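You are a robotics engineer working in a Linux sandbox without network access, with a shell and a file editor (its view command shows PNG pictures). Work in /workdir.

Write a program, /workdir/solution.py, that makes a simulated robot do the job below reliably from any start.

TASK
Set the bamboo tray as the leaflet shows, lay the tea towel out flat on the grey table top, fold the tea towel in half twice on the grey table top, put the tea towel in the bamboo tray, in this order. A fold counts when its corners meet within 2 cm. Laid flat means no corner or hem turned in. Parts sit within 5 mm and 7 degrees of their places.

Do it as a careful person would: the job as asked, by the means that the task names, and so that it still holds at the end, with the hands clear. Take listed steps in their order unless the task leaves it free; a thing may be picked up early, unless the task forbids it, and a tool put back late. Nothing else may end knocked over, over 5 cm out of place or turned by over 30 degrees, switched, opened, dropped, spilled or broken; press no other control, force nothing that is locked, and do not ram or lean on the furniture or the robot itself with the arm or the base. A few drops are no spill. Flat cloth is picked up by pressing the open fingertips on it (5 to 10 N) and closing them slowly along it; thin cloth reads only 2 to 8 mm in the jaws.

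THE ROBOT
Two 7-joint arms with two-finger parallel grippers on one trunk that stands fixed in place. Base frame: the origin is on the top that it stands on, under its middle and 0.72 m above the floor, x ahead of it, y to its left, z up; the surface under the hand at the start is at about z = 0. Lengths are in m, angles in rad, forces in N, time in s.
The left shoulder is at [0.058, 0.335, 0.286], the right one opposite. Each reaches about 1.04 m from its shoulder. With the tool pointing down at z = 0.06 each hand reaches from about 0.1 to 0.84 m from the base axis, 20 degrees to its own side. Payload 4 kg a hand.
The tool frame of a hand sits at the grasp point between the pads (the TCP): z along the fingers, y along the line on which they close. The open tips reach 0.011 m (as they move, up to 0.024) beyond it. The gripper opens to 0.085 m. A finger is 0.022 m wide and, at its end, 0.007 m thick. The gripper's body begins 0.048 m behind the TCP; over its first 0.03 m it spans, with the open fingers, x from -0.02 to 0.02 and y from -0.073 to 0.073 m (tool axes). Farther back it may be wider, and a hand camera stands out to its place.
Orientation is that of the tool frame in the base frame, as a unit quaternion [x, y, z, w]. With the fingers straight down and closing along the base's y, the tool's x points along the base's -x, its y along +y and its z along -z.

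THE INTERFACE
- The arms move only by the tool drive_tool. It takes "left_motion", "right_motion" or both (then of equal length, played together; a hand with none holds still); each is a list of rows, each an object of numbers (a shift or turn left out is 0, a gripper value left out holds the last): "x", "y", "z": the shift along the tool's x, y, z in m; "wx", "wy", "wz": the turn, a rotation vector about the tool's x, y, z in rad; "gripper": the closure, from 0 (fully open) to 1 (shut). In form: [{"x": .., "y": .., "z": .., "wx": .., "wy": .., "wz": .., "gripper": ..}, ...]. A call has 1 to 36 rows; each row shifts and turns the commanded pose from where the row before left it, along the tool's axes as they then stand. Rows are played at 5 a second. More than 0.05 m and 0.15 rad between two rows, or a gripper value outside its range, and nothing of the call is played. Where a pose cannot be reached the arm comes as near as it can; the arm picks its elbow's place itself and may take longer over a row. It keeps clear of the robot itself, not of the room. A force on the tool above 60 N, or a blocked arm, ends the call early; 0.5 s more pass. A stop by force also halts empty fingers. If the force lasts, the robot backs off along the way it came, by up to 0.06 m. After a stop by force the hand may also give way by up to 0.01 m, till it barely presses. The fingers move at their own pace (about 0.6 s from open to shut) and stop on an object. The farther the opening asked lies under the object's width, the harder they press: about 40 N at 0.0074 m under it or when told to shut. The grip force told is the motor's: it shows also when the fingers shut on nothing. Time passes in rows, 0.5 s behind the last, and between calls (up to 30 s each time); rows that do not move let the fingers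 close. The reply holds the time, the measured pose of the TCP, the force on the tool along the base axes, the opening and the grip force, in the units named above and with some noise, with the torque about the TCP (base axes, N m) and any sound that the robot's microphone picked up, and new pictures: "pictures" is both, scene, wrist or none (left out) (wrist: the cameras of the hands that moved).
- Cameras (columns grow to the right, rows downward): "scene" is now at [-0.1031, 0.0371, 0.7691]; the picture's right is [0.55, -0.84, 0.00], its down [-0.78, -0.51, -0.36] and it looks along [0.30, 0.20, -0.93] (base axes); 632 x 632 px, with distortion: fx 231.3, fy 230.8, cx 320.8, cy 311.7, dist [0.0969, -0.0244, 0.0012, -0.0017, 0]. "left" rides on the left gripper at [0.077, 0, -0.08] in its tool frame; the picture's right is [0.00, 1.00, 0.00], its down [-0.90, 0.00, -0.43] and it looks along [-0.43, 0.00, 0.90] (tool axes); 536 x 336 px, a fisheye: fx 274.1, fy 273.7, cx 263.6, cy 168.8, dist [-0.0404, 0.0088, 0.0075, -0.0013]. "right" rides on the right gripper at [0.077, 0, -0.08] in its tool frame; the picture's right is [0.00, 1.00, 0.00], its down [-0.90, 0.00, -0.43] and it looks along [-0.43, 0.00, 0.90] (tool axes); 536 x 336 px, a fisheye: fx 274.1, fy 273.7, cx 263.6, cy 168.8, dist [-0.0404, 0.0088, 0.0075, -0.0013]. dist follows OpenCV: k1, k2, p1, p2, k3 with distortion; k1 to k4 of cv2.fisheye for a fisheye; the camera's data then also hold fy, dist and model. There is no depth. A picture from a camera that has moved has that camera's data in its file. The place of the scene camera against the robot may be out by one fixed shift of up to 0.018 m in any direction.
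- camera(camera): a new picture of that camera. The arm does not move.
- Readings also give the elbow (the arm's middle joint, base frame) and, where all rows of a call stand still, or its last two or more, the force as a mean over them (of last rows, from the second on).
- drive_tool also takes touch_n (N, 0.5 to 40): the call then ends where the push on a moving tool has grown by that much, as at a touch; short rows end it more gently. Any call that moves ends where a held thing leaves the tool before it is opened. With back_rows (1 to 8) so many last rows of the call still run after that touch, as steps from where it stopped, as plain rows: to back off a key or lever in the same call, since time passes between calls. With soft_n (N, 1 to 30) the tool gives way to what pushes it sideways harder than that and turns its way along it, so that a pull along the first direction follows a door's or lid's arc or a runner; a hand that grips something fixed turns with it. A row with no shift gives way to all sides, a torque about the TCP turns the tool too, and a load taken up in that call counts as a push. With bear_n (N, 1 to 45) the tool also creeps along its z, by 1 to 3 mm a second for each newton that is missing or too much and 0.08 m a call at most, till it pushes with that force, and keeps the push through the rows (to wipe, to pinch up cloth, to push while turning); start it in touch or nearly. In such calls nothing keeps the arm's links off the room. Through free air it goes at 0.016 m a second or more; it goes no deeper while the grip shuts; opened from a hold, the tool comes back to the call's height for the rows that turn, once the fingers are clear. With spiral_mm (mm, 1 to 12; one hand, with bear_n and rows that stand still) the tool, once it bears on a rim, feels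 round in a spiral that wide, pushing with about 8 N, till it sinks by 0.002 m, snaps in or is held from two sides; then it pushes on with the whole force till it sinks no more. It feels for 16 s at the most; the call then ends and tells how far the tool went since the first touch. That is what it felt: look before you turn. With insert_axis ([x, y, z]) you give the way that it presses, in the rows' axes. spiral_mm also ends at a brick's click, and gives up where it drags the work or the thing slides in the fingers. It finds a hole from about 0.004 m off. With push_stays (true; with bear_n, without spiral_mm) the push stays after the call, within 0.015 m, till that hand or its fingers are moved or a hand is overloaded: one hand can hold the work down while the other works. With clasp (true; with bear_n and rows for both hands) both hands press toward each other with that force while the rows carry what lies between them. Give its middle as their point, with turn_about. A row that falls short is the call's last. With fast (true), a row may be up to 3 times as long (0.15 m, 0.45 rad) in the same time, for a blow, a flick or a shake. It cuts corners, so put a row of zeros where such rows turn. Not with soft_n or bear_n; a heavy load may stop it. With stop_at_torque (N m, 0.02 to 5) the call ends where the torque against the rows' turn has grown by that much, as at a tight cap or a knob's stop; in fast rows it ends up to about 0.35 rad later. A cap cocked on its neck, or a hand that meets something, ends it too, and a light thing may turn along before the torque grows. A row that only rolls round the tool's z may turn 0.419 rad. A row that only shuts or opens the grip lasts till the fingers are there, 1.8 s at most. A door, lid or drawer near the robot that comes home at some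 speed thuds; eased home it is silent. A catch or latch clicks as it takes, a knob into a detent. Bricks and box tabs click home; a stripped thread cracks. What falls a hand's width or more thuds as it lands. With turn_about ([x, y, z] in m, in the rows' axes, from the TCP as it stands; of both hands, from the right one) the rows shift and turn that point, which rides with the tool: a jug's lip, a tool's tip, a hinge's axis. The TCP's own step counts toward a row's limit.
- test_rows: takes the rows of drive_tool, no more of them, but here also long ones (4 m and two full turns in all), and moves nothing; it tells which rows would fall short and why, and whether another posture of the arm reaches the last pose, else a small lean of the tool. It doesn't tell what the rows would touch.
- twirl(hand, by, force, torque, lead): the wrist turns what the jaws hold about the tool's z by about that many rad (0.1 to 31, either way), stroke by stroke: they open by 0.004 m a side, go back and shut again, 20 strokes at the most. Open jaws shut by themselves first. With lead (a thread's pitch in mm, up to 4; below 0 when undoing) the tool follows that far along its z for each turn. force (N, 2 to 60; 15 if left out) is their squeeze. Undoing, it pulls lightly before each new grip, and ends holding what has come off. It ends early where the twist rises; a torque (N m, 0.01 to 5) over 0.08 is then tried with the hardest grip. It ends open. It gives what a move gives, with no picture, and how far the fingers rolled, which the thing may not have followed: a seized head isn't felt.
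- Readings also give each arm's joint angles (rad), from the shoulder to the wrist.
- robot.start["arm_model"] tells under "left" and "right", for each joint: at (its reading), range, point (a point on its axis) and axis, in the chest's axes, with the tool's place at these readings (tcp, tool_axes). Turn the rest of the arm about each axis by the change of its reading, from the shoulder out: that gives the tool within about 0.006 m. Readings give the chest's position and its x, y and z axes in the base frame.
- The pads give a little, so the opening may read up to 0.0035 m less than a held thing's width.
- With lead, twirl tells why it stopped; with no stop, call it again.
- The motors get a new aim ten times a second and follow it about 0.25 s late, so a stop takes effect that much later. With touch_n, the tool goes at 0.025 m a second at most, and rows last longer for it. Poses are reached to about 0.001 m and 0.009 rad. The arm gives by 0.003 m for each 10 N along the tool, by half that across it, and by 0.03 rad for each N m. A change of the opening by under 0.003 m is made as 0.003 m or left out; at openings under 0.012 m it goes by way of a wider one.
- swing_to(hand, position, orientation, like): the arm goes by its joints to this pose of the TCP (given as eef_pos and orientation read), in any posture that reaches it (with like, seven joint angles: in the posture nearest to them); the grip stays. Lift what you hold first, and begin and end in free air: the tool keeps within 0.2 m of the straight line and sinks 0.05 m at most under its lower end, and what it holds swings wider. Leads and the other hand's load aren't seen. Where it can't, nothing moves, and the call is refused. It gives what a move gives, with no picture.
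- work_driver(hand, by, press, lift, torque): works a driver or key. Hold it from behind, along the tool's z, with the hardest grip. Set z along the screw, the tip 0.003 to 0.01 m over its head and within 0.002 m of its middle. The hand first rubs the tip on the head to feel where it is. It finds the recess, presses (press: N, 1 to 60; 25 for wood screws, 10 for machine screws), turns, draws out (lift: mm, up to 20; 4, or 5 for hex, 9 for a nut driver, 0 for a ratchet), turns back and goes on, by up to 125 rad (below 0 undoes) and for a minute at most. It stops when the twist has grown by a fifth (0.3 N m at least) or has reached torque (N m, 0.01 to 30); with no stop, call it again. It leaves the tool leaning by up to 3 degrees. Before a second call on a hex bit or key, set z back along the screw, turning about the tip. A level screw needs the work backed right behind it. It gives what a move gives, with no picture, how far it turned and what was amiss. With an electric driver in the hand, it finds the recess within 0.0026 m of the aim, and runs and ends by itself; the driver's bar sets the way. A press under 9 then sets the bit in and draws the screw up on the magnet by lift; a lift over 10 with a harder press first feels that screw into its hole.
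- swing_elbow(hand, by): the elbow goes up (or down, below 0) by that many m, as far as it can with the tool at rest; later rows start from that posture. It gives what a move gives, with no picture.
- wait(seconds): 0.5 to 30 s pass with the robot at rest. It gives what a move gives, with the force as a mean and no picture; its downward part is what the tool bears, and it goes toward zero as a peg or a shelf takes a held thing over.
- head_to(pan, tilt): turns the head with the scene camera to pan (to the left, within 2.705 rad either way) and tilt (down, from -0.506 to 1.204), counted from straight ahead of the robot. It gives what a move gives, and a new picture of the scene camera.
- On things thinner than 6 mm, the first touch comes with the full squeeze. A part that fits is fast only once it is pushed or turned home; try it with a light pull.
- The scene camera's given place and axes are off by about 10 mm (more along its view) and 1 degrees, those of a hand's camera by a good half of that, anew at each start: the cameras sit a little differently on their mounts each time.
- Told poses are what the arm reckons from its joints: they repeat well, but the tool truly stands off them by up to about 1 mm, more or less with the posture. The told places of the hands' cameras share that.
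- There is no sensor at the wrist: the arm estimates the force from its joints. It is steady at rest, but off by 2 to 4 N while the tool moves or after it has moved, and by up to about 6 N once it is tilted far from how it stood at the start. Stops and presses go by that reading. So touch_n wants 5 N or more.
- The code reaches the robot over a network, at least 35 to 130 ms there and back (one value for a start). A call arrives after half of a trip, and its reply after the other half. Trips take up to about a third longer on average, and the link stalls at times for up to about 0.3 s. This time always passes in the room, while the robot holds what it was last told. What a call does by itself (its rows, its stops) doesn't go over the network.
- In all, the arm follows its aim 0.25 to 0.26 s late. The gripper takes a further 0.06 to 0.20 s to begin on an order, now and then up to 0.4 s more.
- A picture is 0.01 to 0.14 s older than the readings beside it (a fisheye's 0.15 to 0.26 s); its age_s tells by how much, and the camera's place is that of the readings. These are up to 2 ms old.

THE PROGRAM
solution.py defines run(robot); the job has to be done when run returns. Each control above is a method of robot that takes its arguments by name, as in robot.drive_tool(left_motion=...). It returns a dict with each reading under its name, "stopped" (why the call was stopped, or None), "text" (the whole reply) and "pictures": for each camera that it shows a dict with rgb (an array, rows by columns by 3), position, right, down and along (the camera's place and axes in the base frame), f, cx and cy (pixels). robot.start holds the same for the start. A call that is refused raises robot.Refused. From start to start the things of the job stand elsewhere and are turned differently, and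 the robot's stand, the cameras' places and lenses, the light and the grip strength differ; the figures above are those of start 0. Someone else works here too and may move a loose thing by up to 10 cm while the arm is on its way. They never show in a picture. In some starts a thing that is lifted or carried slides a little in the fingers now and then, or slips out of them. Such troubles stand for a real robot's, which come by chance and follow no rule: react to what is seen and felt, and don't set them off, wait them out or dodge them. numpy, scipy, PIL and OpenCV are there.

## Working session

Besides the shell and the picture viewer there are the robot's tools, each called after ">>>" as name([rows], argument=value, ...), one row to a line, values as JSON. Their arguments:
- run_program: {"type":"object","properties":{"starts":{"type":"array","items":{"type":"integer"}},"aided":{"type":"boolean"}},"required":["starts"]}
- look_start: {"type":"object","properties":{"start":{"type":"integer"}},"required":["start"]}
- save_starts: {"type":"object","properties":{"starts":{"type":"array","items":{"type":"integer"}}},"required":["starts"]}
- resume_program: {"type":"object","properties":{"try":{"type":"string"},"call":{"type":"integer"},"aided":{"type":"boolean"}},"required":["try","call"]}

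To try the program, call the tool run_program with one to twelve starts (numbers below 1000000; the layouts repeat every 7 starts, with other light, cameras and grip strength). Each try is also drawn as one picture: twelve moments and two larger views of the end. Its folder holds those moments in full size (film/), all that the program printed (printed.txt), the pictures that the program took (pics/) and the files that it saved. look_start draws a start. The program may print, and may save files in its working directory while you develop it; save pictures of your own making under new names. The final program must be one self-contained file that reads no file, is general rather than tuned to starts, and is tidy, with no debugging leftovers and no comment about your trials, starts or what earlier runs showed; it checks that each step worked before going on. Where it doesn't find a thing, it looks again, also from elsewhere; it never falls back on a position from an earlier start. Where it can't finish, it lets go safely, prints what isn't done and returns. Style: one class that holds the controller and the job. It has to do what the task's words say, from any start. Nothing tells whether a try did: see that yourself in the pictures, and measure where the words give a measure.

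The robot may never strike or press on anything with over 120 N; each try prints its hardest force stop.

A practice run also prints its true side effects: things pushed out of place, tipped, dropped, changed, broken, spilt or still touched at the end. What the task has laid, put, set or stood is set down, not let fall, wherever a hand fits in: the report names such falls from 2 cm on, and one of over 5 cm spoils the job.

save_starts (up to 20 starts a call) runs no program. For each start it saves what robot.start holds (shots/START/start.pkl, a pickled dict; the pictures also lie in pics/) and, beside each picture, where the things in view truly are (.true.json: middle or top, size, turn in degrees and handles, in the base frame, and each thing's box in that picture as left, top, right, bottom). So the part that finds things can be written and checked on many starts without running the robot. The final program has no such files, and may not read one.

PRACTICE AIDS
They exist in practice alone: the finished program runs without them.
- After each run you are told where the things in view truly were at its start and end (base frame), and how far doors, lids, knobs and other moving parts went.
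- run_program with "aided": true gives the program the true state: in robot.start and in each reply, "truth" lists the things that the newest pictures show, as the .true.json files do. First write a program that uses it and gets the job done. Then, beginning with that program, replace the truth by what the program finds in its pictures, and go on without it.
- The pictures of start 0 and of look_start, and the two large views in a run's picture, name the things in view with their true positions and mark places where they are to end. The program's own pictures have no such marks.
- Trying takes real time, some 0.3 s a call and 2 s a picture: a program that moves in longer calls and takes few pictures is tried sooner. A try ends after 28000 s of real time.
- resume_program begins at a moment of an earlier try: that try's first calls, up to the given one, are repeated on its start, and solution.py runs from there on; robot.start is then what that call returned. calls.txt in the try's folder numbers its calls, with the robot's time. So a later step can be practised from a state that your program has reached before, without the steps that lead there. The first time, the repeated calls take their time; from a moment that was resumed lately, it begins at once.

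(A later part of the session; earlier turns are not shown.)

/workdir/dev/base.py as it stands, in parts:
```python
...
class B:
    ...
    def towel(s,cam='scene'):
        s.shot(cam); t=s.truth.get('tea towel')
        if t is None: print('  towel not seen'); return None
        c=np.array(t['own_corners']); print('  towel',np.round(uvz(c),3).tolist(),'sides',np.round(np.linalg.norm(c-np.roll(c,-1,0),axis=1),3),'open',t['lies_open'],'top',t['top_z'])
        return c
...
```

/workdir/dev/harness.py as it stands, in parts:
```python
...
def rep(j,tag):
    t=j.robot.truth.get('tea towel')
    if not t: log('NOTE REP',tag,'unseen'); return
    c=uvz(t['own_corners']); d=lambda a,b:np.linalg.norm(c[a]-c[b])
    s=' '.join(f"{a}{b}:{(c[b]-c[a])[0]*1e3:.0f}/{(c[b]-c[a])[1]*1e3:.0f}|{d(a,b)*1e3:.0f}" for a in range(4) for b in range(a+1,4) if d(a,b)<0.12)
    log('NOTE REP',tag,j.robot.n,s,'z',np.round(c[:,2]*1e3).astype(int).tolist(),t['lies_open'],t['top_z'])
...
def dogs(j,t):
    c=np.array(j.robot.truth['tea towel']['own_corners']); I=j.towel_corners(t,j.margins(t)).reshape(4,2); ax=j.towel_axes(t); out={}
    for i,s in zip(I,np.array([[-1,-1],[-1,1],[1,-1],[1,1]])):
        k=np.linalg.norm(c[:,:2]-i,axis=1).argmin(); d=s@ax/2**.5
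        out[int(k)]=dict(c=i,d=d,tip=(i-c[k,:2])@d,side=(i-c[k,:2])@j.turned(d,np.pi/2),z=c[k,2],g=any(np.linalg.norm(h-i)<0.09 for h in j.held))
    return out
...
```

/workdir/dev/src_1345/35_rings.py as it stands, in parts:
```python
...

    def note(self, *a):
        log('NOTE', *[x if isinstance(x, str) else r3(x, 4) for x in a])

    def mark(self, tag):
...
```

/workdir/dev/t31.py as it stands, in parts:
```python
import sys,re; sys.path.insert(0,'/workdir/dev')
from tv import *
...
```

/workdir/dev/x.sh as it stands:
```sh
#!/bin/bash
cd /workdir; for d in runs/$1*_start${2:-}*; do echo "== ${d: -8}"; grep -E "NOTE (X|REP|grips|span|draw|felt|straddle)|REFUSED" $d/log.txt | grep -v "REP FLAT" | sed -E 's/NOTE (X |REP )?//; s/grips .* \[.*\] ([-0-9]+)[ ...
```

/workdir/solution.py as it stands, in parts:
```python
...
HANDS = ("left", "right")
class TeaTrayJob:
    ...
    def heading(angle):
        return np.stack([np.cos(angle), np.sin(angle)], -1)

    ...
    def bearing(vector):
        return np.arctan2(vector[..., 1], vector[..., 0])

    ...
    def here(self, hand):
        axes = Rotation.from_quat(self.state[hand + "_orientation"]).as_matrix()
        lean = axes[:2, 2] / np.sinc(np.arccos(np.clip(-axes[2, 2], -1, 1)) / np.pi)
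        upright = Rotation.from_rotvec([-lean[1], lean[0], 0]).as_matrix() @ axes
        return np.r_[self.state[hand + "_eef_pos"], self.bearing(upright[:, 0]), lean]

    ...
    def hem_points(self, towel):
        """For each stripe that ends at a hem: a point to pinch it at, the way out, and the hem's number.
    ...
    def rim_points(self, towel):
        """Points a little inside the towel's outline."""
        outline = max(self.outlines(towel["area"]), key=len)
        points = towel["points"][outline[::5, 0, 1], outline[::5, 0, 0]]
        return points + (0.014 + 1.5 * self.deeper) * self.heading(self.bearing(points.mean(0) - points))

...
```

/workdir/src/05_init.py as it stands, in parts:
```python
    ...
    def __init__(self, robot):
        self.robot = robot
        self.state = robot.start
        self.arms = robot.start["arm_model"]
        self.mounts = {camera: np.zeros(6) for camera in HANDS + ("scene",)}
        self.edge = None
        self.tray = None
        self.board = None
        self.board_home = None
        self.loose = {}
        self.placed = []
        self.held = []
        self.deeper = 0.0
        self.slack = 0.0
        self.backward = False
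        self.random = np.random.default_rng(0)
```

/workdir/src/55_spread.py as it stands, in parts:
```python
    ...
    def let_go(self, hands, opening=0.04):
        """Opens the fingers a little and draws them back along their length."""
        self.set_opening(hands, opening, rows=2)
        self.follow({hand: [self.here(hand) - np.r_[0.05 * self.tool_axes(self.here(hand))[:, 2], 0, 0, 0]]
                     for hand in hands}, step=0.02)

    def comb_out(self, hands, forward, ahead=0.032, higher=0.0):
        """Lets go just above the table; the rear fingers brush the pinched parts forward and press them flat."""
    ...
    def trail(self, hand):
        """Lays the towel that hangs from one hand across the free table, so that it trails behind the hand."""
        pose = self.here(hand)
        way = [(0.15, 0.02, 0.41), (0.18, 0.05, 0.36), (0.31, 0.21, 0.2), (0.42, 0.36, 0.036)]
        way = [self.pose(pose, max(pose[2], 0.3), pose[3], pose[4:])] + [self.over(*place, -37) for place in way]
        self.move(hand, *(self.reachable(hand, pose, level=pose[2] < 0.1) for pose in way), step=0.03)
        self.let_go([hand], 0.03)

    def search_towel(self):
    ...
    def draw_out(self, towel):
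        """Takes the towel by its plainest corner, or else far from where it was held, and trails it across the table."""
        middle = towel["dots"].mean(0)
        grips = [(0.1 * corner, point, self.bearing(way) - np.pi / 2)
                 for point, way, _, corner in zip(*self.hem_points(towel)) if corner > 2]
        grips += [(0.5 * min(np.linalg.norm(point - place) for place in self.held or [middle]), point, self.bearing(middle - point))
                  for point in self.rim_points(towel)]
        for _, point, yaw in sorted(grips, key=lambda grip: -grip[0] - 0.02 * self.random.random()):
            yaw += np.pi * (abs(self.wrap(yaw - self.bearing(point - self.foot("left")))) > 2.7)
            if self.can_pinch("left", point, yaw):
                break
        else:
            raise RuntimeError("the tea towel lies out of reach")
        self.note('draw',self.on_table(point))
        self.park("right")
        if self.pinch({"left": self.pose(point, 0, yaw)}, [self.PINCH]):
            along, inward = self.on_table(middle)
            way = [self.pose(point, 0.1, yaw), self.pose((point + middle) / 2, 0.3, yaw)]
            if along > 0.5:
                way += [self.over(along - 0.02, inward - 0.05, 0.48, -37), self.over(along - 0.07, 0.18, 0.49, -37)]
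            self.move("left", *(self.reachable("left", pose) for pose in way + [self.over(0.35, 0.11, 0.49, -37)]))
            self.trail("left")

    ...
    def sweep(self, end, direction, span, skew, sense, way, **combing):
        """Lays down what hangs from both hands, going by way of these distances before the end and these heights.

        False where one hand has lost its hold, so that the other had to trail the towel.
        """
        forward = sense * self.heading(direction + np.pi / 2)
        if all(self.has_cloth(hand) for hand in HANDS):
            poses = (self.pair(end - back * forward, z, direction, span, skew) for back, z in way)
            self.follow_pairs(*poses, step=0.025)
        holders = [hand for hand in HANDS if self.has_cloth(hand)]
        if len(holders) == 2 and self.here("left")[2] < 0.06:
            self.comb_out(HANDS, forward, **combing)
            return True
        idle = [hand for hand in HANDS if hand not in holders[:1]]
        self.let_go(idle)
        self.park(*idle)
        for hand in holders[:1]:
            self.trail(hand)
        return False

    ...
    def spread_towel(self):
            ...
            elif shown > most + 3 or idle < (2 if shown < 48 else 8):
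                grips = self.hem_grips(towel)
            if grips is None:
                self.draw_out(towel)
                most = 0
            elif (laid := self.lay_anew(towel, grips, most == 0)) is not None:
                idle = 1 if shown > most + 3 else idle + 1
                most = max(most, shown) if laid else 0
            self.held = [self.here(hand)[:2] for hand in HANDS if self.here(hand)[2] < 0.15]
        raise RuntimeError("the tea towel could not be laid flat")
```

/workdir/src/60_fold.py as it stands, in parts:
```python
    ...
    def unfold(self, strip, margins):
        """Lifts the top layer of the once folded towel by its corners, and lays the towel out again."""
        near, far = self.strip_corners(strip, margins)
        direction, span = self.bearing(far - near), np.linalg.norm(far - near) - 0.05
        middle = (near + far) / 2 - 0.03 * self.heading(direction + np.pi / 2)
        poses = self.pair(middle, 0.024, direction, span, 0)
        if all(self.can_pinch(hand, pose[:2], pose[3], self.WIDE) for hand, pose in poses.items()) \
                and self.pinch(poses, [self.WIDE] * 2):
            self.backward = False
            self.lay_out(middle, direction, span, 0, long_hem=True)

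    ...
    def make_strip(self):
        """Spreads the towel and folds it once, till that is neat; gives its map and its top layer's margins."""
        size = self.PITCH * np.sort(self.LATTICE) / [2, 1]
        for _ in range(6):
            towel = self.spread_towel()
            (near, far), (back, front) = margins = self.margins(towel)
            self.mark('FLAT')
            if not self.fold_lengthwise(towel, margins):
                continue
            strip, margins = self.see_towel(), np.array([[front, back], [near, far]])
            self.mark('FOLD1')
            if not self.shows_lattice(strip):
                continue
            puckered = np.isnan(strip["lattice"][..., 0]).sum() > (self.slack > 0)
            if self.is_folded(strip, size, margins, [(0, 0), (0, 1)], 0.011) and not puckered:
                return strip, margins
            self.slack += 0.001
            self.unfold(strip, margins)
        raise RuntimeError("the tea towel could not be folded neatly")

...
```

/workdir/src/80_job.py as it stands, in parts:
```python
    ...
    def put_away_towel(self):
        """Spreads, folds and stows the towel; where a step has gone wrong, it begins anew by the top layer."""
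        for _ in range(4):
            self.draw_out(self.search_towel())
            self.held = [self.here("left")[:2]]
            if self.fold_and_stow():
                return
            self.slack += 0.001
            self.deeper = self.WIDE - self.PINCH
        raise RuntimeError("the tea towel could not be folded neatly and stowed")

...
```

```bash
cd /workdir; dev/x.sh 076 | cut -c1-300; python3 dev/t29.py 6 076_145:0:300
```

```text
== start145
SUB brush1 14 01:9/-9|15 23:7/4|16 z [1 8 15 1] 0.36 0.084
  FOLD1 26 01:8/-5|14 23:4/6|16 z [1 12 15 1] 0.51 0.021 s31 .45 g-3:33 .44 draw .25 draw .38 g52:28 s42 .38 draw .25 
```

View /workdir/v/a.png

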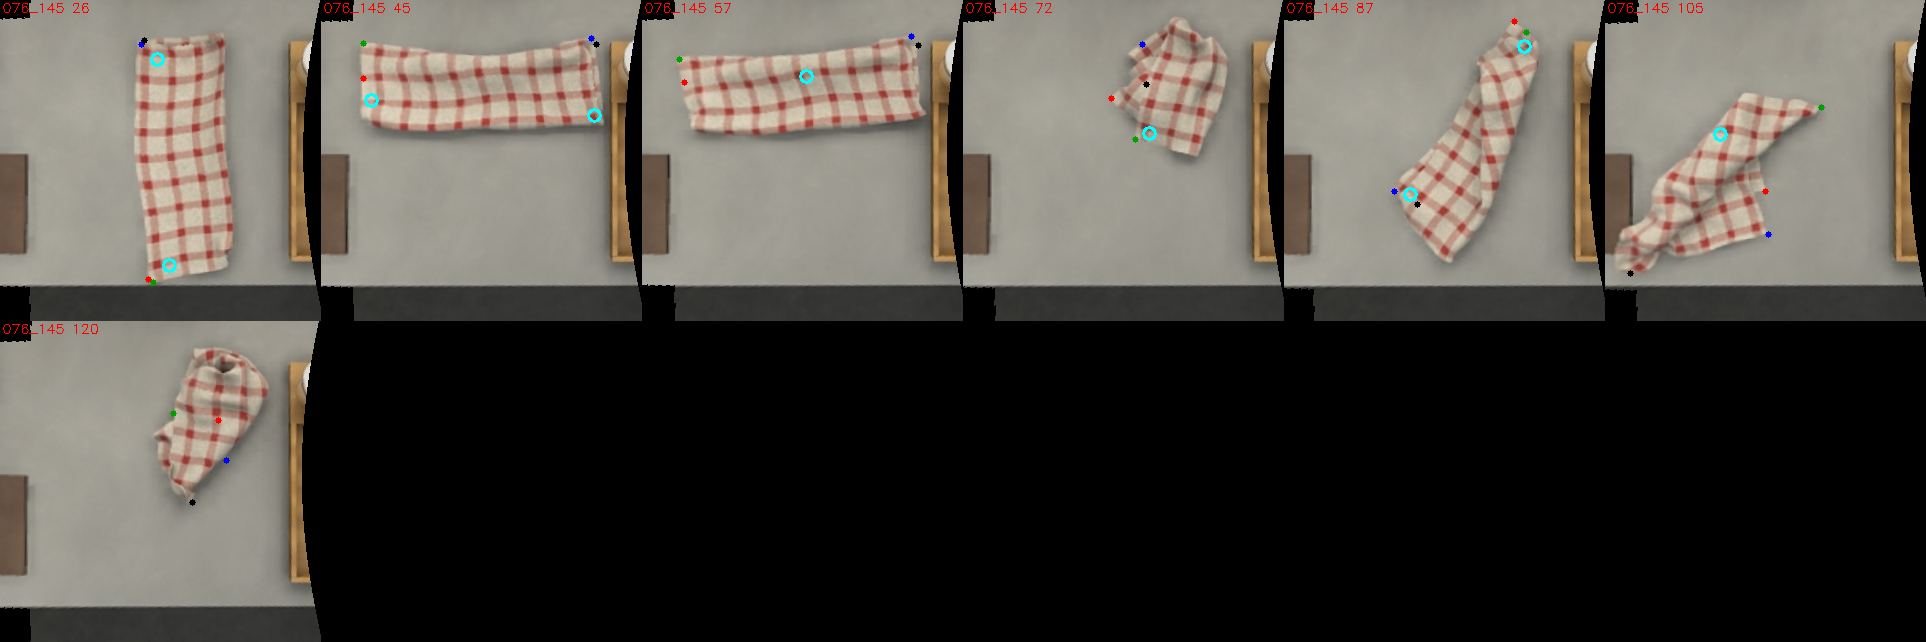

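```bash
cd /workdir && cat > /tmp/e.py <<'E'
import sys; sys.path.insert(0,'/workdir/dev')
from sub import *
F='/workdir/src/60_fold.py'; S='/workdir/src/55_spread.py'
rep(F,'.sum() > (self.slack > 0)','.sum() > 1','- 0.03 * self.heading(direction + np.pi / 2)','- 0.037 * self.heading(direction + np.pi / 2)')
rep(S,'''        """Takes the towel by its plainest corner, or else far from where it was held, and trails it across the table."""
        middle = towel["dots"].mean(0)
        grips = [(0.1 * corner, point, self.bearing(way) - np.pi / 2)
                 for point, way, _, corner in zip(*self.hem_points(towel)) if corner > 2]
        grips += [(0.5 * min(np.linalg.norm(point - place) for place in self.held or [middle]), point, self.bearing(middle - point))
                  for point in self.rim_points(towel)]
''','''        """Takes the towel by its plainest corner, or else by the end of its tail, and trails it across the table."""
        middle = towel["dots"].mean(0)
        head = middle if self.head is None else self.head
        grips = [(0.035 * corner ** 2, point, self.bearing(way) - np.pi / 2)
                 for point, way, _, corner in zip(*self.hem_points(towel)) if corner > 1]
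        grips += [(0.5 * np.linalg.norm(point - head), point, self.bearing(middle - point))
                  for point in self.rim_points(towel)]
''',
'''        self.let_go([hand], 0.03)
''','''        self.head = self.here(hand)[:2]
        self.let_go([hand], 0.03)
''',
'''            self.comb_out(HANDS, forward, **combing)
''','''            self.comb_out(HANDS, forward, **combing)
            self.head = None
''',
'''            self.held = [self.here(hand)[:2] for hand in HANDS if self.here(hand)[2] < 0.15]
''','''            self.note('held',[self.here(hand)[:2] for hand in HANDS])
''')
rep('/workdir/src/80_job.py','''            self.held = [self.here("left")[:2]]
''','')
rep('/workdir/src/05_init.py','self.held = []','self.head = None')
rep('/workdir/src/40_board.py' if 'def note' in open('/workdir/src/40_board.py').read() else '/workdir/src/35_rings.py','''    def note(self, *a):
''','''    def note(self, *a):
        if a[0] == 'held': self.held = a[1]; return
''')
rep('/workdir/dev/harness.py','for h in j.held)','for h in getattr(j,"held",[]))')
E
python3 /tmp/e.py; grep -n "self.held" src/*; ./mk.sh && grep -c "" solution.py && grep -n "held\b" solution.py | grep self.held; ./mk.sh dev/full.py; cp -r src dev/src_1450
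```

```text
src/35_rings.py:262:        if a[0] == 'held': self.held = a[1]; return
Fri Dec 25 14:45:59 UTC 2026
1558
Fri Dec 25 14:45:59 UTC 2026
```

>>> run_program(starts=[146,147,148,149,150,151,152,153,154,155,156,157], aided=true)

```text
start 146: the program ran to its end; ended at 996 s after 462 calls; force stops 0; side effects: none; picture: runs/077_start146/film.png
truly, at the start (base frame, m): brewing cup middle [0.402, 0.113, 0.037], turned 34.0 degrees; steel infuser middle [0.27, 0.023, 0.032], turned 34.0 degrees; china lid middle [0.391, 0.006, 0.021], turned 34.0 degrees; tasting bowl middle [0.316, -0.045, 0.027], turned 34.0 degrees; sample jar middle [0.458, 0.048, 0.032], turned 34.0 degrees; sand timer middle [0.333, 0.072, 0.042], turned 34.0 degrees; tea towel middle [0.588, 0.655, 0.017], its own corners [[0.648, 0.542, 0.001], [0.746, 0.611, 0.001], [0.558, 0.821, 0.001], [0.446, 0.727, 0.001]], 43% lying open; grey table top top [0.235, 0.289, 0.0], turned -135.0 degrees; bamboo tray top [0.589, 0.309, 0.006], turned 45.0 degrees; bamboo tray middle [0.56, 0.338, 0.012], turned 45.0 degrees; short parts board middle [0.359, 0.035, 0.003], turned 34.0 degrees; tasting leaflet middle [0.206, 0.612, 0.133], turned 45.0 degrees
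truly, at the end (base frame, m): brewing cup middle [0.413, 0.353, 0.037], turned 62.0 degrees; steel infuser middle [0.413, 0.353, 0.052], turned 83.0 degrees; china lid middle [0.413, 0.354, 0.086], turned 63.0 degrees; tasting bowl middle [0.469, 0.409, 0.027], turned 63.0 degrees; sample jar middle [0.518, 0.458, 0.032], turned 63.0 degrees; sand timer middle [0.555, 0.495, 0.042], turned 63.0 degrees; tea towel middle [0.425, 0.152, 0.012], its own corners [[0.525, 0.188, 0.013], [0.279, 0.3, 0.001], [0.568, 0.144, 0.015], [0.42, 0.025, 0.007]], 43% lying open; grey table top top [0.235, 0.289, 0.0], turned -135.0 degrees; bamboo tray top [0.589, 0.309, 0.006], turned 45.0 degrees; bamboo tray middle [0.56, 0.338, 0.012], turned 45.0 degrees; tasting leaflet middle [0.206, 0.612, 0.133], turned 45.0 degrees
Not done: the tea towel is not folded and in the tray (time).
Not done: the parts board is not back in its place (the parts board was not found).

start 147: the program ran to its end; ended at 993 s after 518 calls; force stops 0; side effects: none; picture: runs/077_start147/film.png
truly, at the start (base frame, m): brewing cup middle [0.418, 0.117, 0.037], turned 32.0 degrees; steel infuser middle [0.283, 0.031, 0.032], turned 32.0 degrees; china lid middle [0.403, 0.01, 0.021], turned 32.0 degrees; tasting bowl middle [0.327, -0.038, 0.027], turned 32.0 degrees; sample jar middle [0.472, 0.051, 0.032], turned 32.0 degrees; sand timer middle [0.348, 0.079, 0.042], turned 32.0 degrees; tea towel middle [0.588, 0.655, 0.017], its own corners [[0.648, 0.542, 0.001], [0.746, 0.611, 0.001], [0.558, 0.821, 0.001], [0.446, 0.727, 0.001]], 43% lying open; grey table top top [0.235, 0.289, 0.0], turned -135.0 degrees; bamboo tray top [0.589, 0.309, 0.006], turned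 45.0 degrees; short parts board middle [0.372, 0.041, 0.003], turned 32.0 degrees; tasting leaflet middle [0.189, 0.602, 0.133], turned 45.0 degrees; bamboo tray middle [0.56, 0.338, 0.012], turned 45.0 degrees
truly, at the end (base frame, m): brewing cup middle [0.414, 0.352, 0.037], turned 56.0 degrees; steel infuser middle [0.413, 0.352, 0.052], turned 94.0 degrees; china lid middle [0.413, 0.351, 0.086], turned 61.0 degrees; tasting bowl middle [0.469, 0.409, 0.027], turned 61.0 degrees; sample jar middle [0.517, 0.457, 0.032], turned 58.0 degrees; sand timer middle [0.554, 0.494, 0.042], turned 62.0 degrees; tea towel middle [0.58, 0.312, 0.012], its own corners [[0.56, 0.21, 0.02], [0.554, 0.207, 0.014], [0.554, 0.206, 0.012], [0.551, 0.211, 0.008]], 27% lying open; grey table top top [0.235, 0.289, 0.0], turned -135.0 degrees; bamboo tray top [0.589, 0.309, 0.006], turned 45.0 degrees; bamboo tray middle [0.56, 0.338, 0.012], turned 45.0 degrees; tasting leaflet middle [0.189, 0.602, 0.133], turned 45.0 degrees

start 148: the program ran to its end; ended at 1052 s after 519 calls; force stops 0; side effects: none; picture: runs/077_start148/film.png
truly, at the start (base frame, m): brewing cup middle [0.396, 0.122, 0.037], turned 40.0 degrees; steel infuser middle [0.274, 0.019, 0.032], turned 40.0 degrees; china lid middle [0.396, 0.014, 0.021], turned 40.0 degrees; tasting bowl middle [0.327, -0.044, 0.027], turned 40.0 degrees; sample jar middle [0.459, 0.064, 0.032], turned 40.0 degrees; sand timer middle [0.332, 0.074, 0.042], turned 40.0 degrees; tea towel middle [0.588, 0.655, 0.017], its own corners [[0.648, 0.542, 0.001], [0.746, 0.611, 0.001], [0.558, 0.821, 0.001], [0.446, 0.727, 0.001]], 43% lying open; grey table top top [0.235, 0.289, 0.0],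 turned -135.0 degrees; bamboo tray top [0.589, 0.309, 0.006], turned 45.0 degrees; short parts board middle [0.361, 0.04, 0.003], turned 40.0 degrees; tasting leaflet middle [0.227, 0.585, 0.133], turned 46.0 degrees; bamboo tray middle [0.56, 0.338, 0.012], turned 45.0 degrees
truly, at the end (base frame, m): brewing cup middle [0.407, 0.344, 0.037], turned 71.0 degrees; steel infuser middle [0.408, 0.344, 0.052], turned 89.0 degrees; china lid middle [0.409, 0.343, 0.086], turned 69.0 degrees; tasting bowl middle [0.464, 0.4, 0.027], turned 102.0 degrees; sample jar middle [0.511, 0.45, 0.032], turned 69.0 degrees; sand timer middle [0.548, 0.486, 0.042], turned 68.0 degrees; tea towel middle [0.577, 0.298, 0.01], its own corners [[0.559, 0.185, 0.01], [0.564, 0.195, 0.013], [0.562, 0.192, 0.007], [0.564, 0.189, 0.009]], 27% lying open; grey table top top [0.235, 0.289, 0.0], turned -135.0 degrees; bamboo tray top [0.583, 0.3, 0.006], turned 45.0 degrees; bamboo tray middle [0.554, 0.329, 0.012], turned 45.0 degrees; tasting leaflet middle [0.227, 0.585, 0.133], turned 46.0 degrees

start 149: the program ran to its end; ended at 779 s after 389 calls; force stops 0; side effects: none; picture: runs/077_start149/film.png
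truly, at the start (base frame, m): brewing cup middle [0.408, 0.128, 0.037], turned 36.0 degrees; steel infuser middle [0.279, 0.033, 0.032], turned 36.0 degrees; china lid middle [0.4, 0.02, 0.021], turned 36.0 degrees; tasting bowl middle [0.328, -0.033, 0.027], turned 36.0 degrees; sample jar middle [0.467, 0.065, 0.032], turned 36.0 degrees; sand timer middle [0.341, 0.084, 0.042], turned 36.0 degrees; tea towel middle [0.589, 0.655, 0.017], its own corners [[0.648, 0.542, 0.001], [0.747, 0.611, 0.001], [0.558, 0.821, 0.001], [0.446, 0.727, 0.001]], 43% lying open; grey table top top [0.235, 0.288, 0.0], turned -135.0 degrees; bamboo tray top [0.589, 0.309, 0.006], turned 45.0 degrees; short parts board middle [0.367, 0.048, 0.003], turned 36.0 degrees; tasting leaflet middle [0.219, 0.565, 0.133], turned 40.0 degrees; bamboo tray middle [0.56, 0.338, 0.012], turned 45.0 degrees
truly, at the end (base frame, m): brewing cup middle [0.413, 0.354, 0.037], turned 65.0 degrees; steel infuser middle [0.413, 0.354, 0.052], turned 85.0 degrees; china lid middle [0.413, 0.354, 0.086], turned 65.0 degrees; tasting bowl middle [0.47, 0.409, 0.027], turned 66.0 degrees; sample jar middle [0.518, 0.458, 0.032], turned 65.0 degrees; sand timer middle [0.555, 0.495, 0.042], turned 65.0 degrees; tea towel middle [0.58, 0.31, 0.011], its own corners [[0.559, 0.207, 0.018], [0.559, 0.205, 0.01], [0.556, 0.202, 0.009], [0.555, 0.21, 0.007]], 26% lying open; grey table top top [0.235, 0.288, 0.0], turned -135.0 degrees; bamboo tray top [0.589, 0.309, 0.006], turned 45.0 degrees; bamboo tray middle [0.56, 0.338, 0.012], turned 45.0 degrees; tasting leaflet middle [0.219, 0.565, 0.133], turned 40.0 degrees

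start 150: the program ran to its end; ended at 1283 s after 584 calls; force stops 0; side effects: none; picture: runs/077_start150/film.png
truly, at the start (base frame, m): brewing cup middle [0.368, 0.116, 0.037], turned 48.0 degrees; steel infuser middle [0.261, -0.003, 0.032], turned 48.0 degrees; china lid middle [0.382, 0.009, 0.021], turned 48.0 degrees; tasting bowl middle [0.322, -0.058, 0.027], turned 48.0 degrees; sample jar middle [0.438, 0.066, 0.032], turned 48.0 degrees; sand timer middle [0.311, 0.06, 0.042], turned 48.0 degrees; tea towel middle [0.588, 0.655, 0.017], its own corners [[0.648, 0.542, 0.001], [0.746, 0.611, 0.001], [0.558, 0.821, 0.001], [0.446, 0.727, 0.001]], 43% lying open; grey table top top [0.235, 0.289, 0.0], turned -135.0 degrees; bamboo tray top [0.589, 0.309, 0.006], turned 45.0 degrees; tasting leaflet middle [0.204, 0.595, 0.133], turned 58.0 degrees; short parts board middle [0.344, 0.03, 0.003], turned 48.0 degrees; bamboo tray middle [0.56, 0.338, 0.012], turned 45.0 degrees
truly, at the end (base frame, m): brewing cup middle [0.413, 0.352, 0.037], turned 79.0 degrees; steel infuser middle [0.413, 0.352, 0.052], turned 86.0 degrees; china lid middle [0.413, 0.352, 0.086], turned 74.0 degrees; tasting bowl middle [0.469, 0.408, 0.027], turned 76.0 degrees; sample jar middle [0.518, 0.457, 0.032], turned 77.0 degrees; sand timer middle [0.554, 0.494, 0.042], turned 78.0 degrees; tea towel middle [0.576, 0.308, 0.012], its own corners [[0.547, 0.204, 0.007], [0.551, 0.2, 0.007], [0.549, 0.2, 0.013], [0.559, 0.215, 0.028]], 26% lying open; grey table top top [0.235, 0.289, 0.0], turned -135.0 degrees; bamboo tray top [0.589, 0.309, 0.006], turned 45.0 degrees; bamboo tray middle [0.56, 0.338, 0.012], turned 45.0 degrees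; tasting leaflet middle [0.204, 0.595, 0.133], turned 58.0 degrees

start 151: the program ran to its end; ended at 991 s after 468 calls; force stops 0; side effects: none; picture: runs/077_start151/film.png
truly, at the start (base frame, m): brewing cup middle [0.408, 0.124, 0.037], turned 40.0 degrees; steel infuser middle [0.286, 0.02, 0.032], turned 40.0 degrees; china lid middle [0.408, 0.016, 0.021], turned 40.0 degrees; tasting bowl middle [0.339, -0.042, 0.027], turned 40.0 degrees; sample jar middle [0.471, 0.065, 0.032], turned 40.0 degrees; sand timer middle [0.344, 0.076, 0.042], turned 40.0 degrees; tea towel middle [0.589, 0.655, 0.017], its own corners [[0.648, 0.542, 0.001], [0.747, 0.611, 0.001], [0.558, 0.821, 0.001], [0.446, 0.727, 0.001]], 43% lying open; grey table top top [0.235, 0.288, 0.0], turned -135.0 degrees; bamboo tray top [0.589, 0.309, 0.006], turned 45.0 degrees; short parts board middle [0.373, 0.041, 0.003], turned 40.0 degrees; tasting leaflet middle [0.189, 0.62, 0.133], turned 41.0 degrees; bamboo tray middle [0.56, 0.338, 0.012], turned 45.0 degrees
truly, at the end (base frame, m): brewing cup middle [0.412, 0.357, 0.037], turned 68.0 degrees; steel infuser middle [0.411, 0.357, 0.052], turned 89.0 degrees; china lid middle [0.411, 0.358, 0.086], turned 69.0 degrees; tasting bowl middle [0.468, 0.411, 0.027], turned 69.0 degrees; sample jar middle [0.518, 0.459, 0.032], turned 68.0 degrees; sand timer middle [0.555, 0.495, 0.042], turned 69.0 degrees; tea towel middle [0.375, 0.077, 0.014], its own corners [[0.417, 0.189, 0.012], [0.374, 0.09, 0.003], [0.257, 0.16, 0.001], [0.296, 0.027, 0.001]], 34% lying open; grey table top top [0.235, 0.288, 0.0], turned -135.0 degrees; bamboo tray top [0.588, 0.309, 0.006], turned 44.0 degrees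; bamboo tray middle [0.559, 0.338, 0.012], turned 44.0 degrees; tasting leaflet middle [0.189, 0.62, 0.133], turned 41.0 degrees
Not done: the tea towel is not folded and in the tray (time).
Not done: the parts board is not back in its place (the parts board was not found).

start 152: the program ran to its end; ended at 731 s after 372 calls; force stops 0; side effects: none; picture: runs/077_start152/film.png
truly, at the start (base frame, m): brewing cup middle [0.388, 0.118, 0.037], turned 35.0 degrees; steel infuser middle [0.258, 0.025, 0.032], turned 35.0 degrees; china lid middle [0.379, 0.01, 0.021], turned 35.0 degrees; tasting bowl middle [0.306, -0.042, 0.027], turned 35.0 degrees; sample jar middle [0.446, 0.054, 0.032], turned 35.0 degrees; sand timer middle [0.32, 0.075, 0.042], turned 35.0 degrees; tea towel middle [0.589, 0.655, 0.017], its own corners [[0.648, 0.542, 0.001], [0.747, 0.611, 0.001], [0.558, 0.821, 0.001], [0.446, 0.727, 0.001]], 43% lying open; grey table top top [0.235, 0.288, 0.0], turned -135.0 degrees; bamboo tray top [0.589, 0.309, 0.006], turned 45.0 degrees; tasting leaflet middle [0.224, 0.575, 0.133], turned 53.0 degrees; short parts board middle [0.346, 0.039, 0.003], turned 35.0 degrees; bamboo tray middle [0.56, 0.338, 0.012], turned 45.0 degrees
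truly, at the end (base frame, m): brewing cup middle [0.414, 0.354, 0.037], turned 63.0 degrees; steel infuser middle [0.414, 0.353, 0.052], turned 84.0 degrees; china lid middle [0.415, 0.354, 0.086], turned 64.0 degrees; tasting bowl middle [0.471, 0.411, 0.027], turned 64.0 degrees; sample jar middle [0.518, 0.46, 0.032], turned 63.0 degrees; sand timer middle [0.556, 0.495, 0.042], turned 64.0 degrees; tea towel middle [0.577, 0.307, 0.011], its own corners [[0.559, 0.204, 0.016], [0.554, 0.204, 0.01], [0.543, 0.2, 0.009], [0.544, 0.207, 0.007]], 28% lying open; grey table top top [0.235, 0.288, 0.0], turned -135.0 degrees; bamboo tray top [0.589, 0.309, 0.006], turned 45.0 degrees; bamboo tray middle [0.561, 0.339, 0.012], turned 45.0 degrees; tasting leaflet middle [0.224, 0.575, 0.133], turned 53.0 degrees

start 153: the program ran to its end; ended at 693 s after 372 calls; force stops 0; side effects: none; picture: runs/077_start153/film.png
truly, at the start (base frame, m): brewing cup middle [0.402, 0.113, 0.037], turned 34.0 degrees; steel infuser middle [0.27, 0.023, 0.032], turned 34.0 degrees; china lid middle [0.391, 0.006, 0.021], turned 34.0 degrees; tasting bowl middle [0.316, -0.045, 0.027], turned 34.0 degrees; sample jar middle [0.458, 0.048, 0.032], turned 34.0 degrees; sand timer middle [0.333, 0.072, 0.042], turned 34.0 degrees; tea towel middle [0.588, 0.655, 0.017], its own corners [[0.648, 0.542, 0.001], [0.746, 0.611, 0.001], [0.558, 0.821, 0.001], [0.446, 0.727, 0.001]], 43% lying open; grey table top top [0.235, 0.289, 0.0], turned -135.0 degrees; bamboo tray top [0.589, 0.309, 0.006], turned 45.0 degrees; short parts board middle [0.359, 0.035, 0.003], turned 34.0 degrees; tasting leaflet middle [0.206, 0.612, 0.133], turned 45.0 degrees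; bamboo tray middle [0.56, 0.338, 0.012], turned 45.0 degrees
truly, at the end (base frame, m): brewing cup middle [0.413, 0.355, 0.037], turned 63.0 degrees; steel infuser middle [0.412, 0.354, 0.052], turned 83.0 degrees; china lid middle [0.412, 0.355, 0.086], turned 64.0 degrees; tasting bowl middle [0.469, 0.41, 0.027], turned 63.0 degrees; sample jar middle [0.517, 0.459, 0.032], turned 63.0 degrees; sand timer middle [0.555, 0.496, 0.042], turned 63.0 degrees; tea towel middle [0.585, 0.313, 0.011], its own corners [[0.563, 0.21, 0.013], [0.565, 0.209, 0.01], [0.558, 0.204, 0.008], [0.558, 0.209, 0.007]], 27% lying open; grey table top top [0.235, 0.289, 0.0], turned -135.0 degrees; bamboo tray top [0.589, 0.309, 0.006], turned 45.0 degrees; bamboo tray middle [0.56, 0.338, 0.012], turned 45.0 degrees; tasting leaflet middle [0.206, 0.612, 0.133], turned 45.0 degrees

start 154: the program ran to its end; ended at 863 s after 463 calls; force stops 0; side effects: none; picture: runs/077_start154/film.png
truly, at the start (base frame, m): brewing cup middle [0.418, 0.117, 0.037], turned 32.0 degrees; steel infuser middle [0.283, 0.031, 0.032], turned 32.0 degrees; china lid middle [0.403, 0.01, 0.021], turned 32.0 degrees; tasting bowl middle [0.327, -0.038, 0.027], turned 32.0 degrees; sample jar middle [0.472, 0.051, 0.032], turned 32.0 degrees; sand timer middle [0.348, 0.078, 0.042], turned 32.0 degrees; tea towel middle [0.589, 0.655, 0.017], its own corners [[0.648, 0.542, 0.001], [0.747, 0.611, 0.001], [0.558, 0.821, 0.001], [0.446, 0.727, 0.001]], 43% lying open; grey table top top [0.235, 0.288, 0.0], turned -135.0 degrees; bamboo tray top [0.589, 0.309, 0.006], turned 45.0 degrees; short parts board middle [0.372, 0.04, 0.003], turned 32.0 degrees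; tasting leaflet middle [0.19, 0.602, 0.133], turned 45.0 degrees; bamboo tray middle [0.56, 0.338, 0.012], turned 45.0 degrees
truly, at the end (base frame, m): brewing cup middle [0.412, 0.351, 0.037], turned 71.0 degrees; steel infuser middle [0.411, 0.35, 0.052], turned 96.0 degrees; china lid middle [0.411, 0.349, 0.086], turned 59.0 degrees; tasting bowl middle [0.468, 0.408, 0.027], turned 65.0 degrees; sample jar middle [0.515, 0.456, 0.032], turned 58.0 degrees; sand timer middle [0.551, 0.494, 0.042], turned 61.0 degrees; tea towel middle [0.575, 0.306, 0.011], its own corners [[0.559, 0.2, 0.012], [0.554, 0.199, 0.01], [0.548, 0.199, 0.009], [0.548, 0.205, 0.007]], 28% lying open; grey table top top [0.235, 0.288, 0.0], turned -135.0 degrees; bamboo tray top [0.588, 0.309, 0.006], turned 45.0 degrees; bamboo tray middle [0.559, 0.338, 0.012], turned 45.0 degrees; tasting leaflet middle [0.19, 0.602, 0.133], turned 45.0 degrees

start 155: the program ran to its end; ended at 1027 s after 483 calls; force stops 0; side effects: none; picture: runs/077_start155/film.png
truly, at the start (base frame, m): brewing cup middle [0.396, 0.122, 0.037], turned 40.0 degrees; steel infuser middle [0.274, 0.019, 0.032], turned 40.0 degrees; china lid middle [0.396, 0.014, 0.021], turned 40.0 degrees; tasting bowl middle [0.327, -0.044, 0.027], turned 40.0 degrees; sample jar middle [0.459, 0.064, 0.032], turned 40.0 degrees; sand timer middle [0.332, 0.074, 0.042], turned 40.0 degrees; tea towel middle [0.588, 0.655, 0.017], its own corners [[0.648, 0.542, 0.001], [0.746, 0.611, 0.001], [0.558, 0.821, 0.001], [0.446, 0.727, 0.001]], 43% lying open; grey table top top [0.235, 0.289, 0.0], turned -135.0 degrees; bamboo tray top [0.589, 0.309, 0.006], turned 45.0 degrees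; short parts board middle [0.361, 0.04, 0.003], turned 40.0 degrees; tasting leaflet middle [0.227, 0.585, 0.133], turned 46.0 degrees; bamboo tray middle [0.56, 0.338, 0.012], turned 45.0 degrees
truly, at the end (base frame, m): brewing cup middle [0.414, 0.353, 0.037], turned 68.0 degrees; steel infuser middle [0.413, 0.352, 0.052], turned 90.0 degrees; china lid middle [0.414, 0.351, 0.086], turned 69.0 degrees; tasting bowl middle [0.469, 0.408, 0.027], turned 69.0 degrees; sample jar middle [0.517, 0.457, 0.032], turned 69.0 degrees; sand timer middle [0.554, 0.494, 0.042], turned 69.0 degrees; tea towel middle [0.397, 0.173, 0.013], its own corners [[0.287, 0.067, 0.013], [0.453, 0.072, 0.007], [0.556, 0.157, 0.019], [0.35, 0.34, 0.004]], 48% lying open; grey table top top [0.235, 0.289, 0.0], turned -135.0 degrees; bamboo tray top [0.589, 0.309, 0.006], turned 45.0 degrees; bamboo tray middle [0.56, 0.338, 0.012], turned 45.0 degrees; tasting leaflet middle [0.227, 0.585, 0.133], turned 46.0 degrees
Not done: the tea towel is not folded and in the tray (time).
Not done: the parts board is not back in its place (the parts board was not found).

start 156: the program ran to its end; ended at 692 s after 371 calls; force stops 0; side effects: none; picture: runs/077_start156/film.png
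truly, at the start (base frame, m): brewing cup middle [0.408, 0.128, 0.037], turned 36.0 degrees; steel infuser middle [0.279, 0.033, 0.032], turned 36.0 degrees; china lid middle [0.4, 0.02, 0.021], turned 36.0 degrees; tasting bowl middle [0.328, -0.033, 0.027], turned 36.0 degrees; sample jar middle [0.467, 0.065, 0.032], turned 36.0 degrees; sand timer middle [0.341, 0.084, 0.042], turned 36.0 degrees; tea towel middle [0.589, 0.655, 0.017], its own corners [[0.648, 0.542, 0.001], [0.747, 0.611, 0.001], [0.558, 0.821, 0.001], [0.446, 0.727, 0.001]], 43% lying open; grey table top top [0.235, 0.288, 0.0], turned -135.0 degrees; bamboo tray top [0.589, 0.309, 0.006], turned 45.0 degrees; short parts board middle [0.367, 0.048, 0.003], turned 36.0 degrees; tasting leaflet middle [0.219, 0.565, 0.133], turned 40.0 degrees; bamboo tray middle [0.56, 0.338, 0.012], turned 45.0 degrees
truly, at the end (base frame, m): brewing cup middle [0.413, 0.352, 0.037], turned 65.0 degrees; steel infuser middle [0.413, 0.35, 0.052], turned 85.0 degrees; china lid middle [0.413, 0.349, 0.086], turned 69.0 degrees; tasting bowl middle [0.47, 0.41, 0.027], turned 70.0 degrees; sample jar middle [0.518, 0.457, 0.032], turned 65.0 degrees; sand timer middle [0.555, 0.494, 0.042], turned 55.0 degrees; tea towel middle [0.58, 0.306, 0.011], its own corners [[0.564, 0.201, 0.011], [0.56, 0.201, 0.011], [0.553, 0.199, 0.008], [0.552, 0.206, 0.007]], 27% lying open; grey table top top [0.235, 0.288, 0.0], turned -135.0 degrees; bamboo tray top [0.589, 0.309, 0.006], turned 45.0 degrees; bamboo tray middle [0.56, 0.338, 0.012], turned 45.0 degrees; tasting leaflet middle [0.219, 0.565, 0.133], turned 40.0 degrees

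start 157: the program ran to its end; ended at 728 s after 385 calls; force stops 0; side effects: none; picture: runs/077_start157/film.png
truly, at the start (base frame, m): brewing cup middle [0.368, 0.116, 0.037], turned 48.0 degrees; steel infuser middle [0.261, -0.003, 0.032], turned 48.0 degrees; china lid middle [0.382, 0.009, 0.021], turned 48.0 degrees; tasting bowl middle [0.322, -0.058, 0.027], turned 48.0 degrees; sample jar middle [0.438, 0.066, 0.032], turned 48.0 degrees; sand timer middle [0.311, 0.06, 0.042], turned 48.0 degrees; tea towel middle [0.588, 0.655, 0.017], its own corners [[0.648, 0.542, 0.001], [0.746, 0.611, 0.001], [0.558, 0.821, 0.001], [0.446, 0.727, 0.001]], 43% lying open; grey table top top [0.235, 0.289, 0.0], turned -135.0 degrees; bamboo tray top [0.589, 0.309, 0.006], turned 45.0 degrees; short parts board middle [0.344, 0.03, 0.003], turned 48.0 degrees; tasting leaflet middle [0.204, 0.595, 0.133], turned 58.0 degrees; bamboo tray middle [0.56, 0.338, 0.012], turned 45.0 degrees
truly, at the end (base frame, m): brewing cup middle [0.413, 0.353, 0.037], turned 77.0 degrees; steel infuser middle [0.414, 0.353, 0.052], turned 86.0 degrees; china lid middle [0.415, 0.354, 0.086], turned 77.0 degrees; tasting bowl middle [0.469, 0.409, 0.027], turned 79.0 degrees; sample jar middle [0.517, 0.456, 0.032], turned 77.0 degrees; sand timer middle [0.554, 0.495, 0.042], turned 77.0 degrees; tea towel middle [0.579, 0.304, 0.011], its own corners [[0.567, 0.199, 0.015], [0.561, 0.199, 0.01], [0.559, 0.197, 0.008], [0.556, 0.201, 0.007]], 27% lying open; grey table top top [0.235, 0.289, 0.0], turned -135.0 degrees; bamboo tray top [0.589, 0.309, 0.006], turned 45.0 degrees; bamboo tray middle [0.56, 0.338, 0.012], turned 45.0 degrees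; tasting leaflet middle [0.204, 0.595, 0.133], turned 58.0 degrees
```

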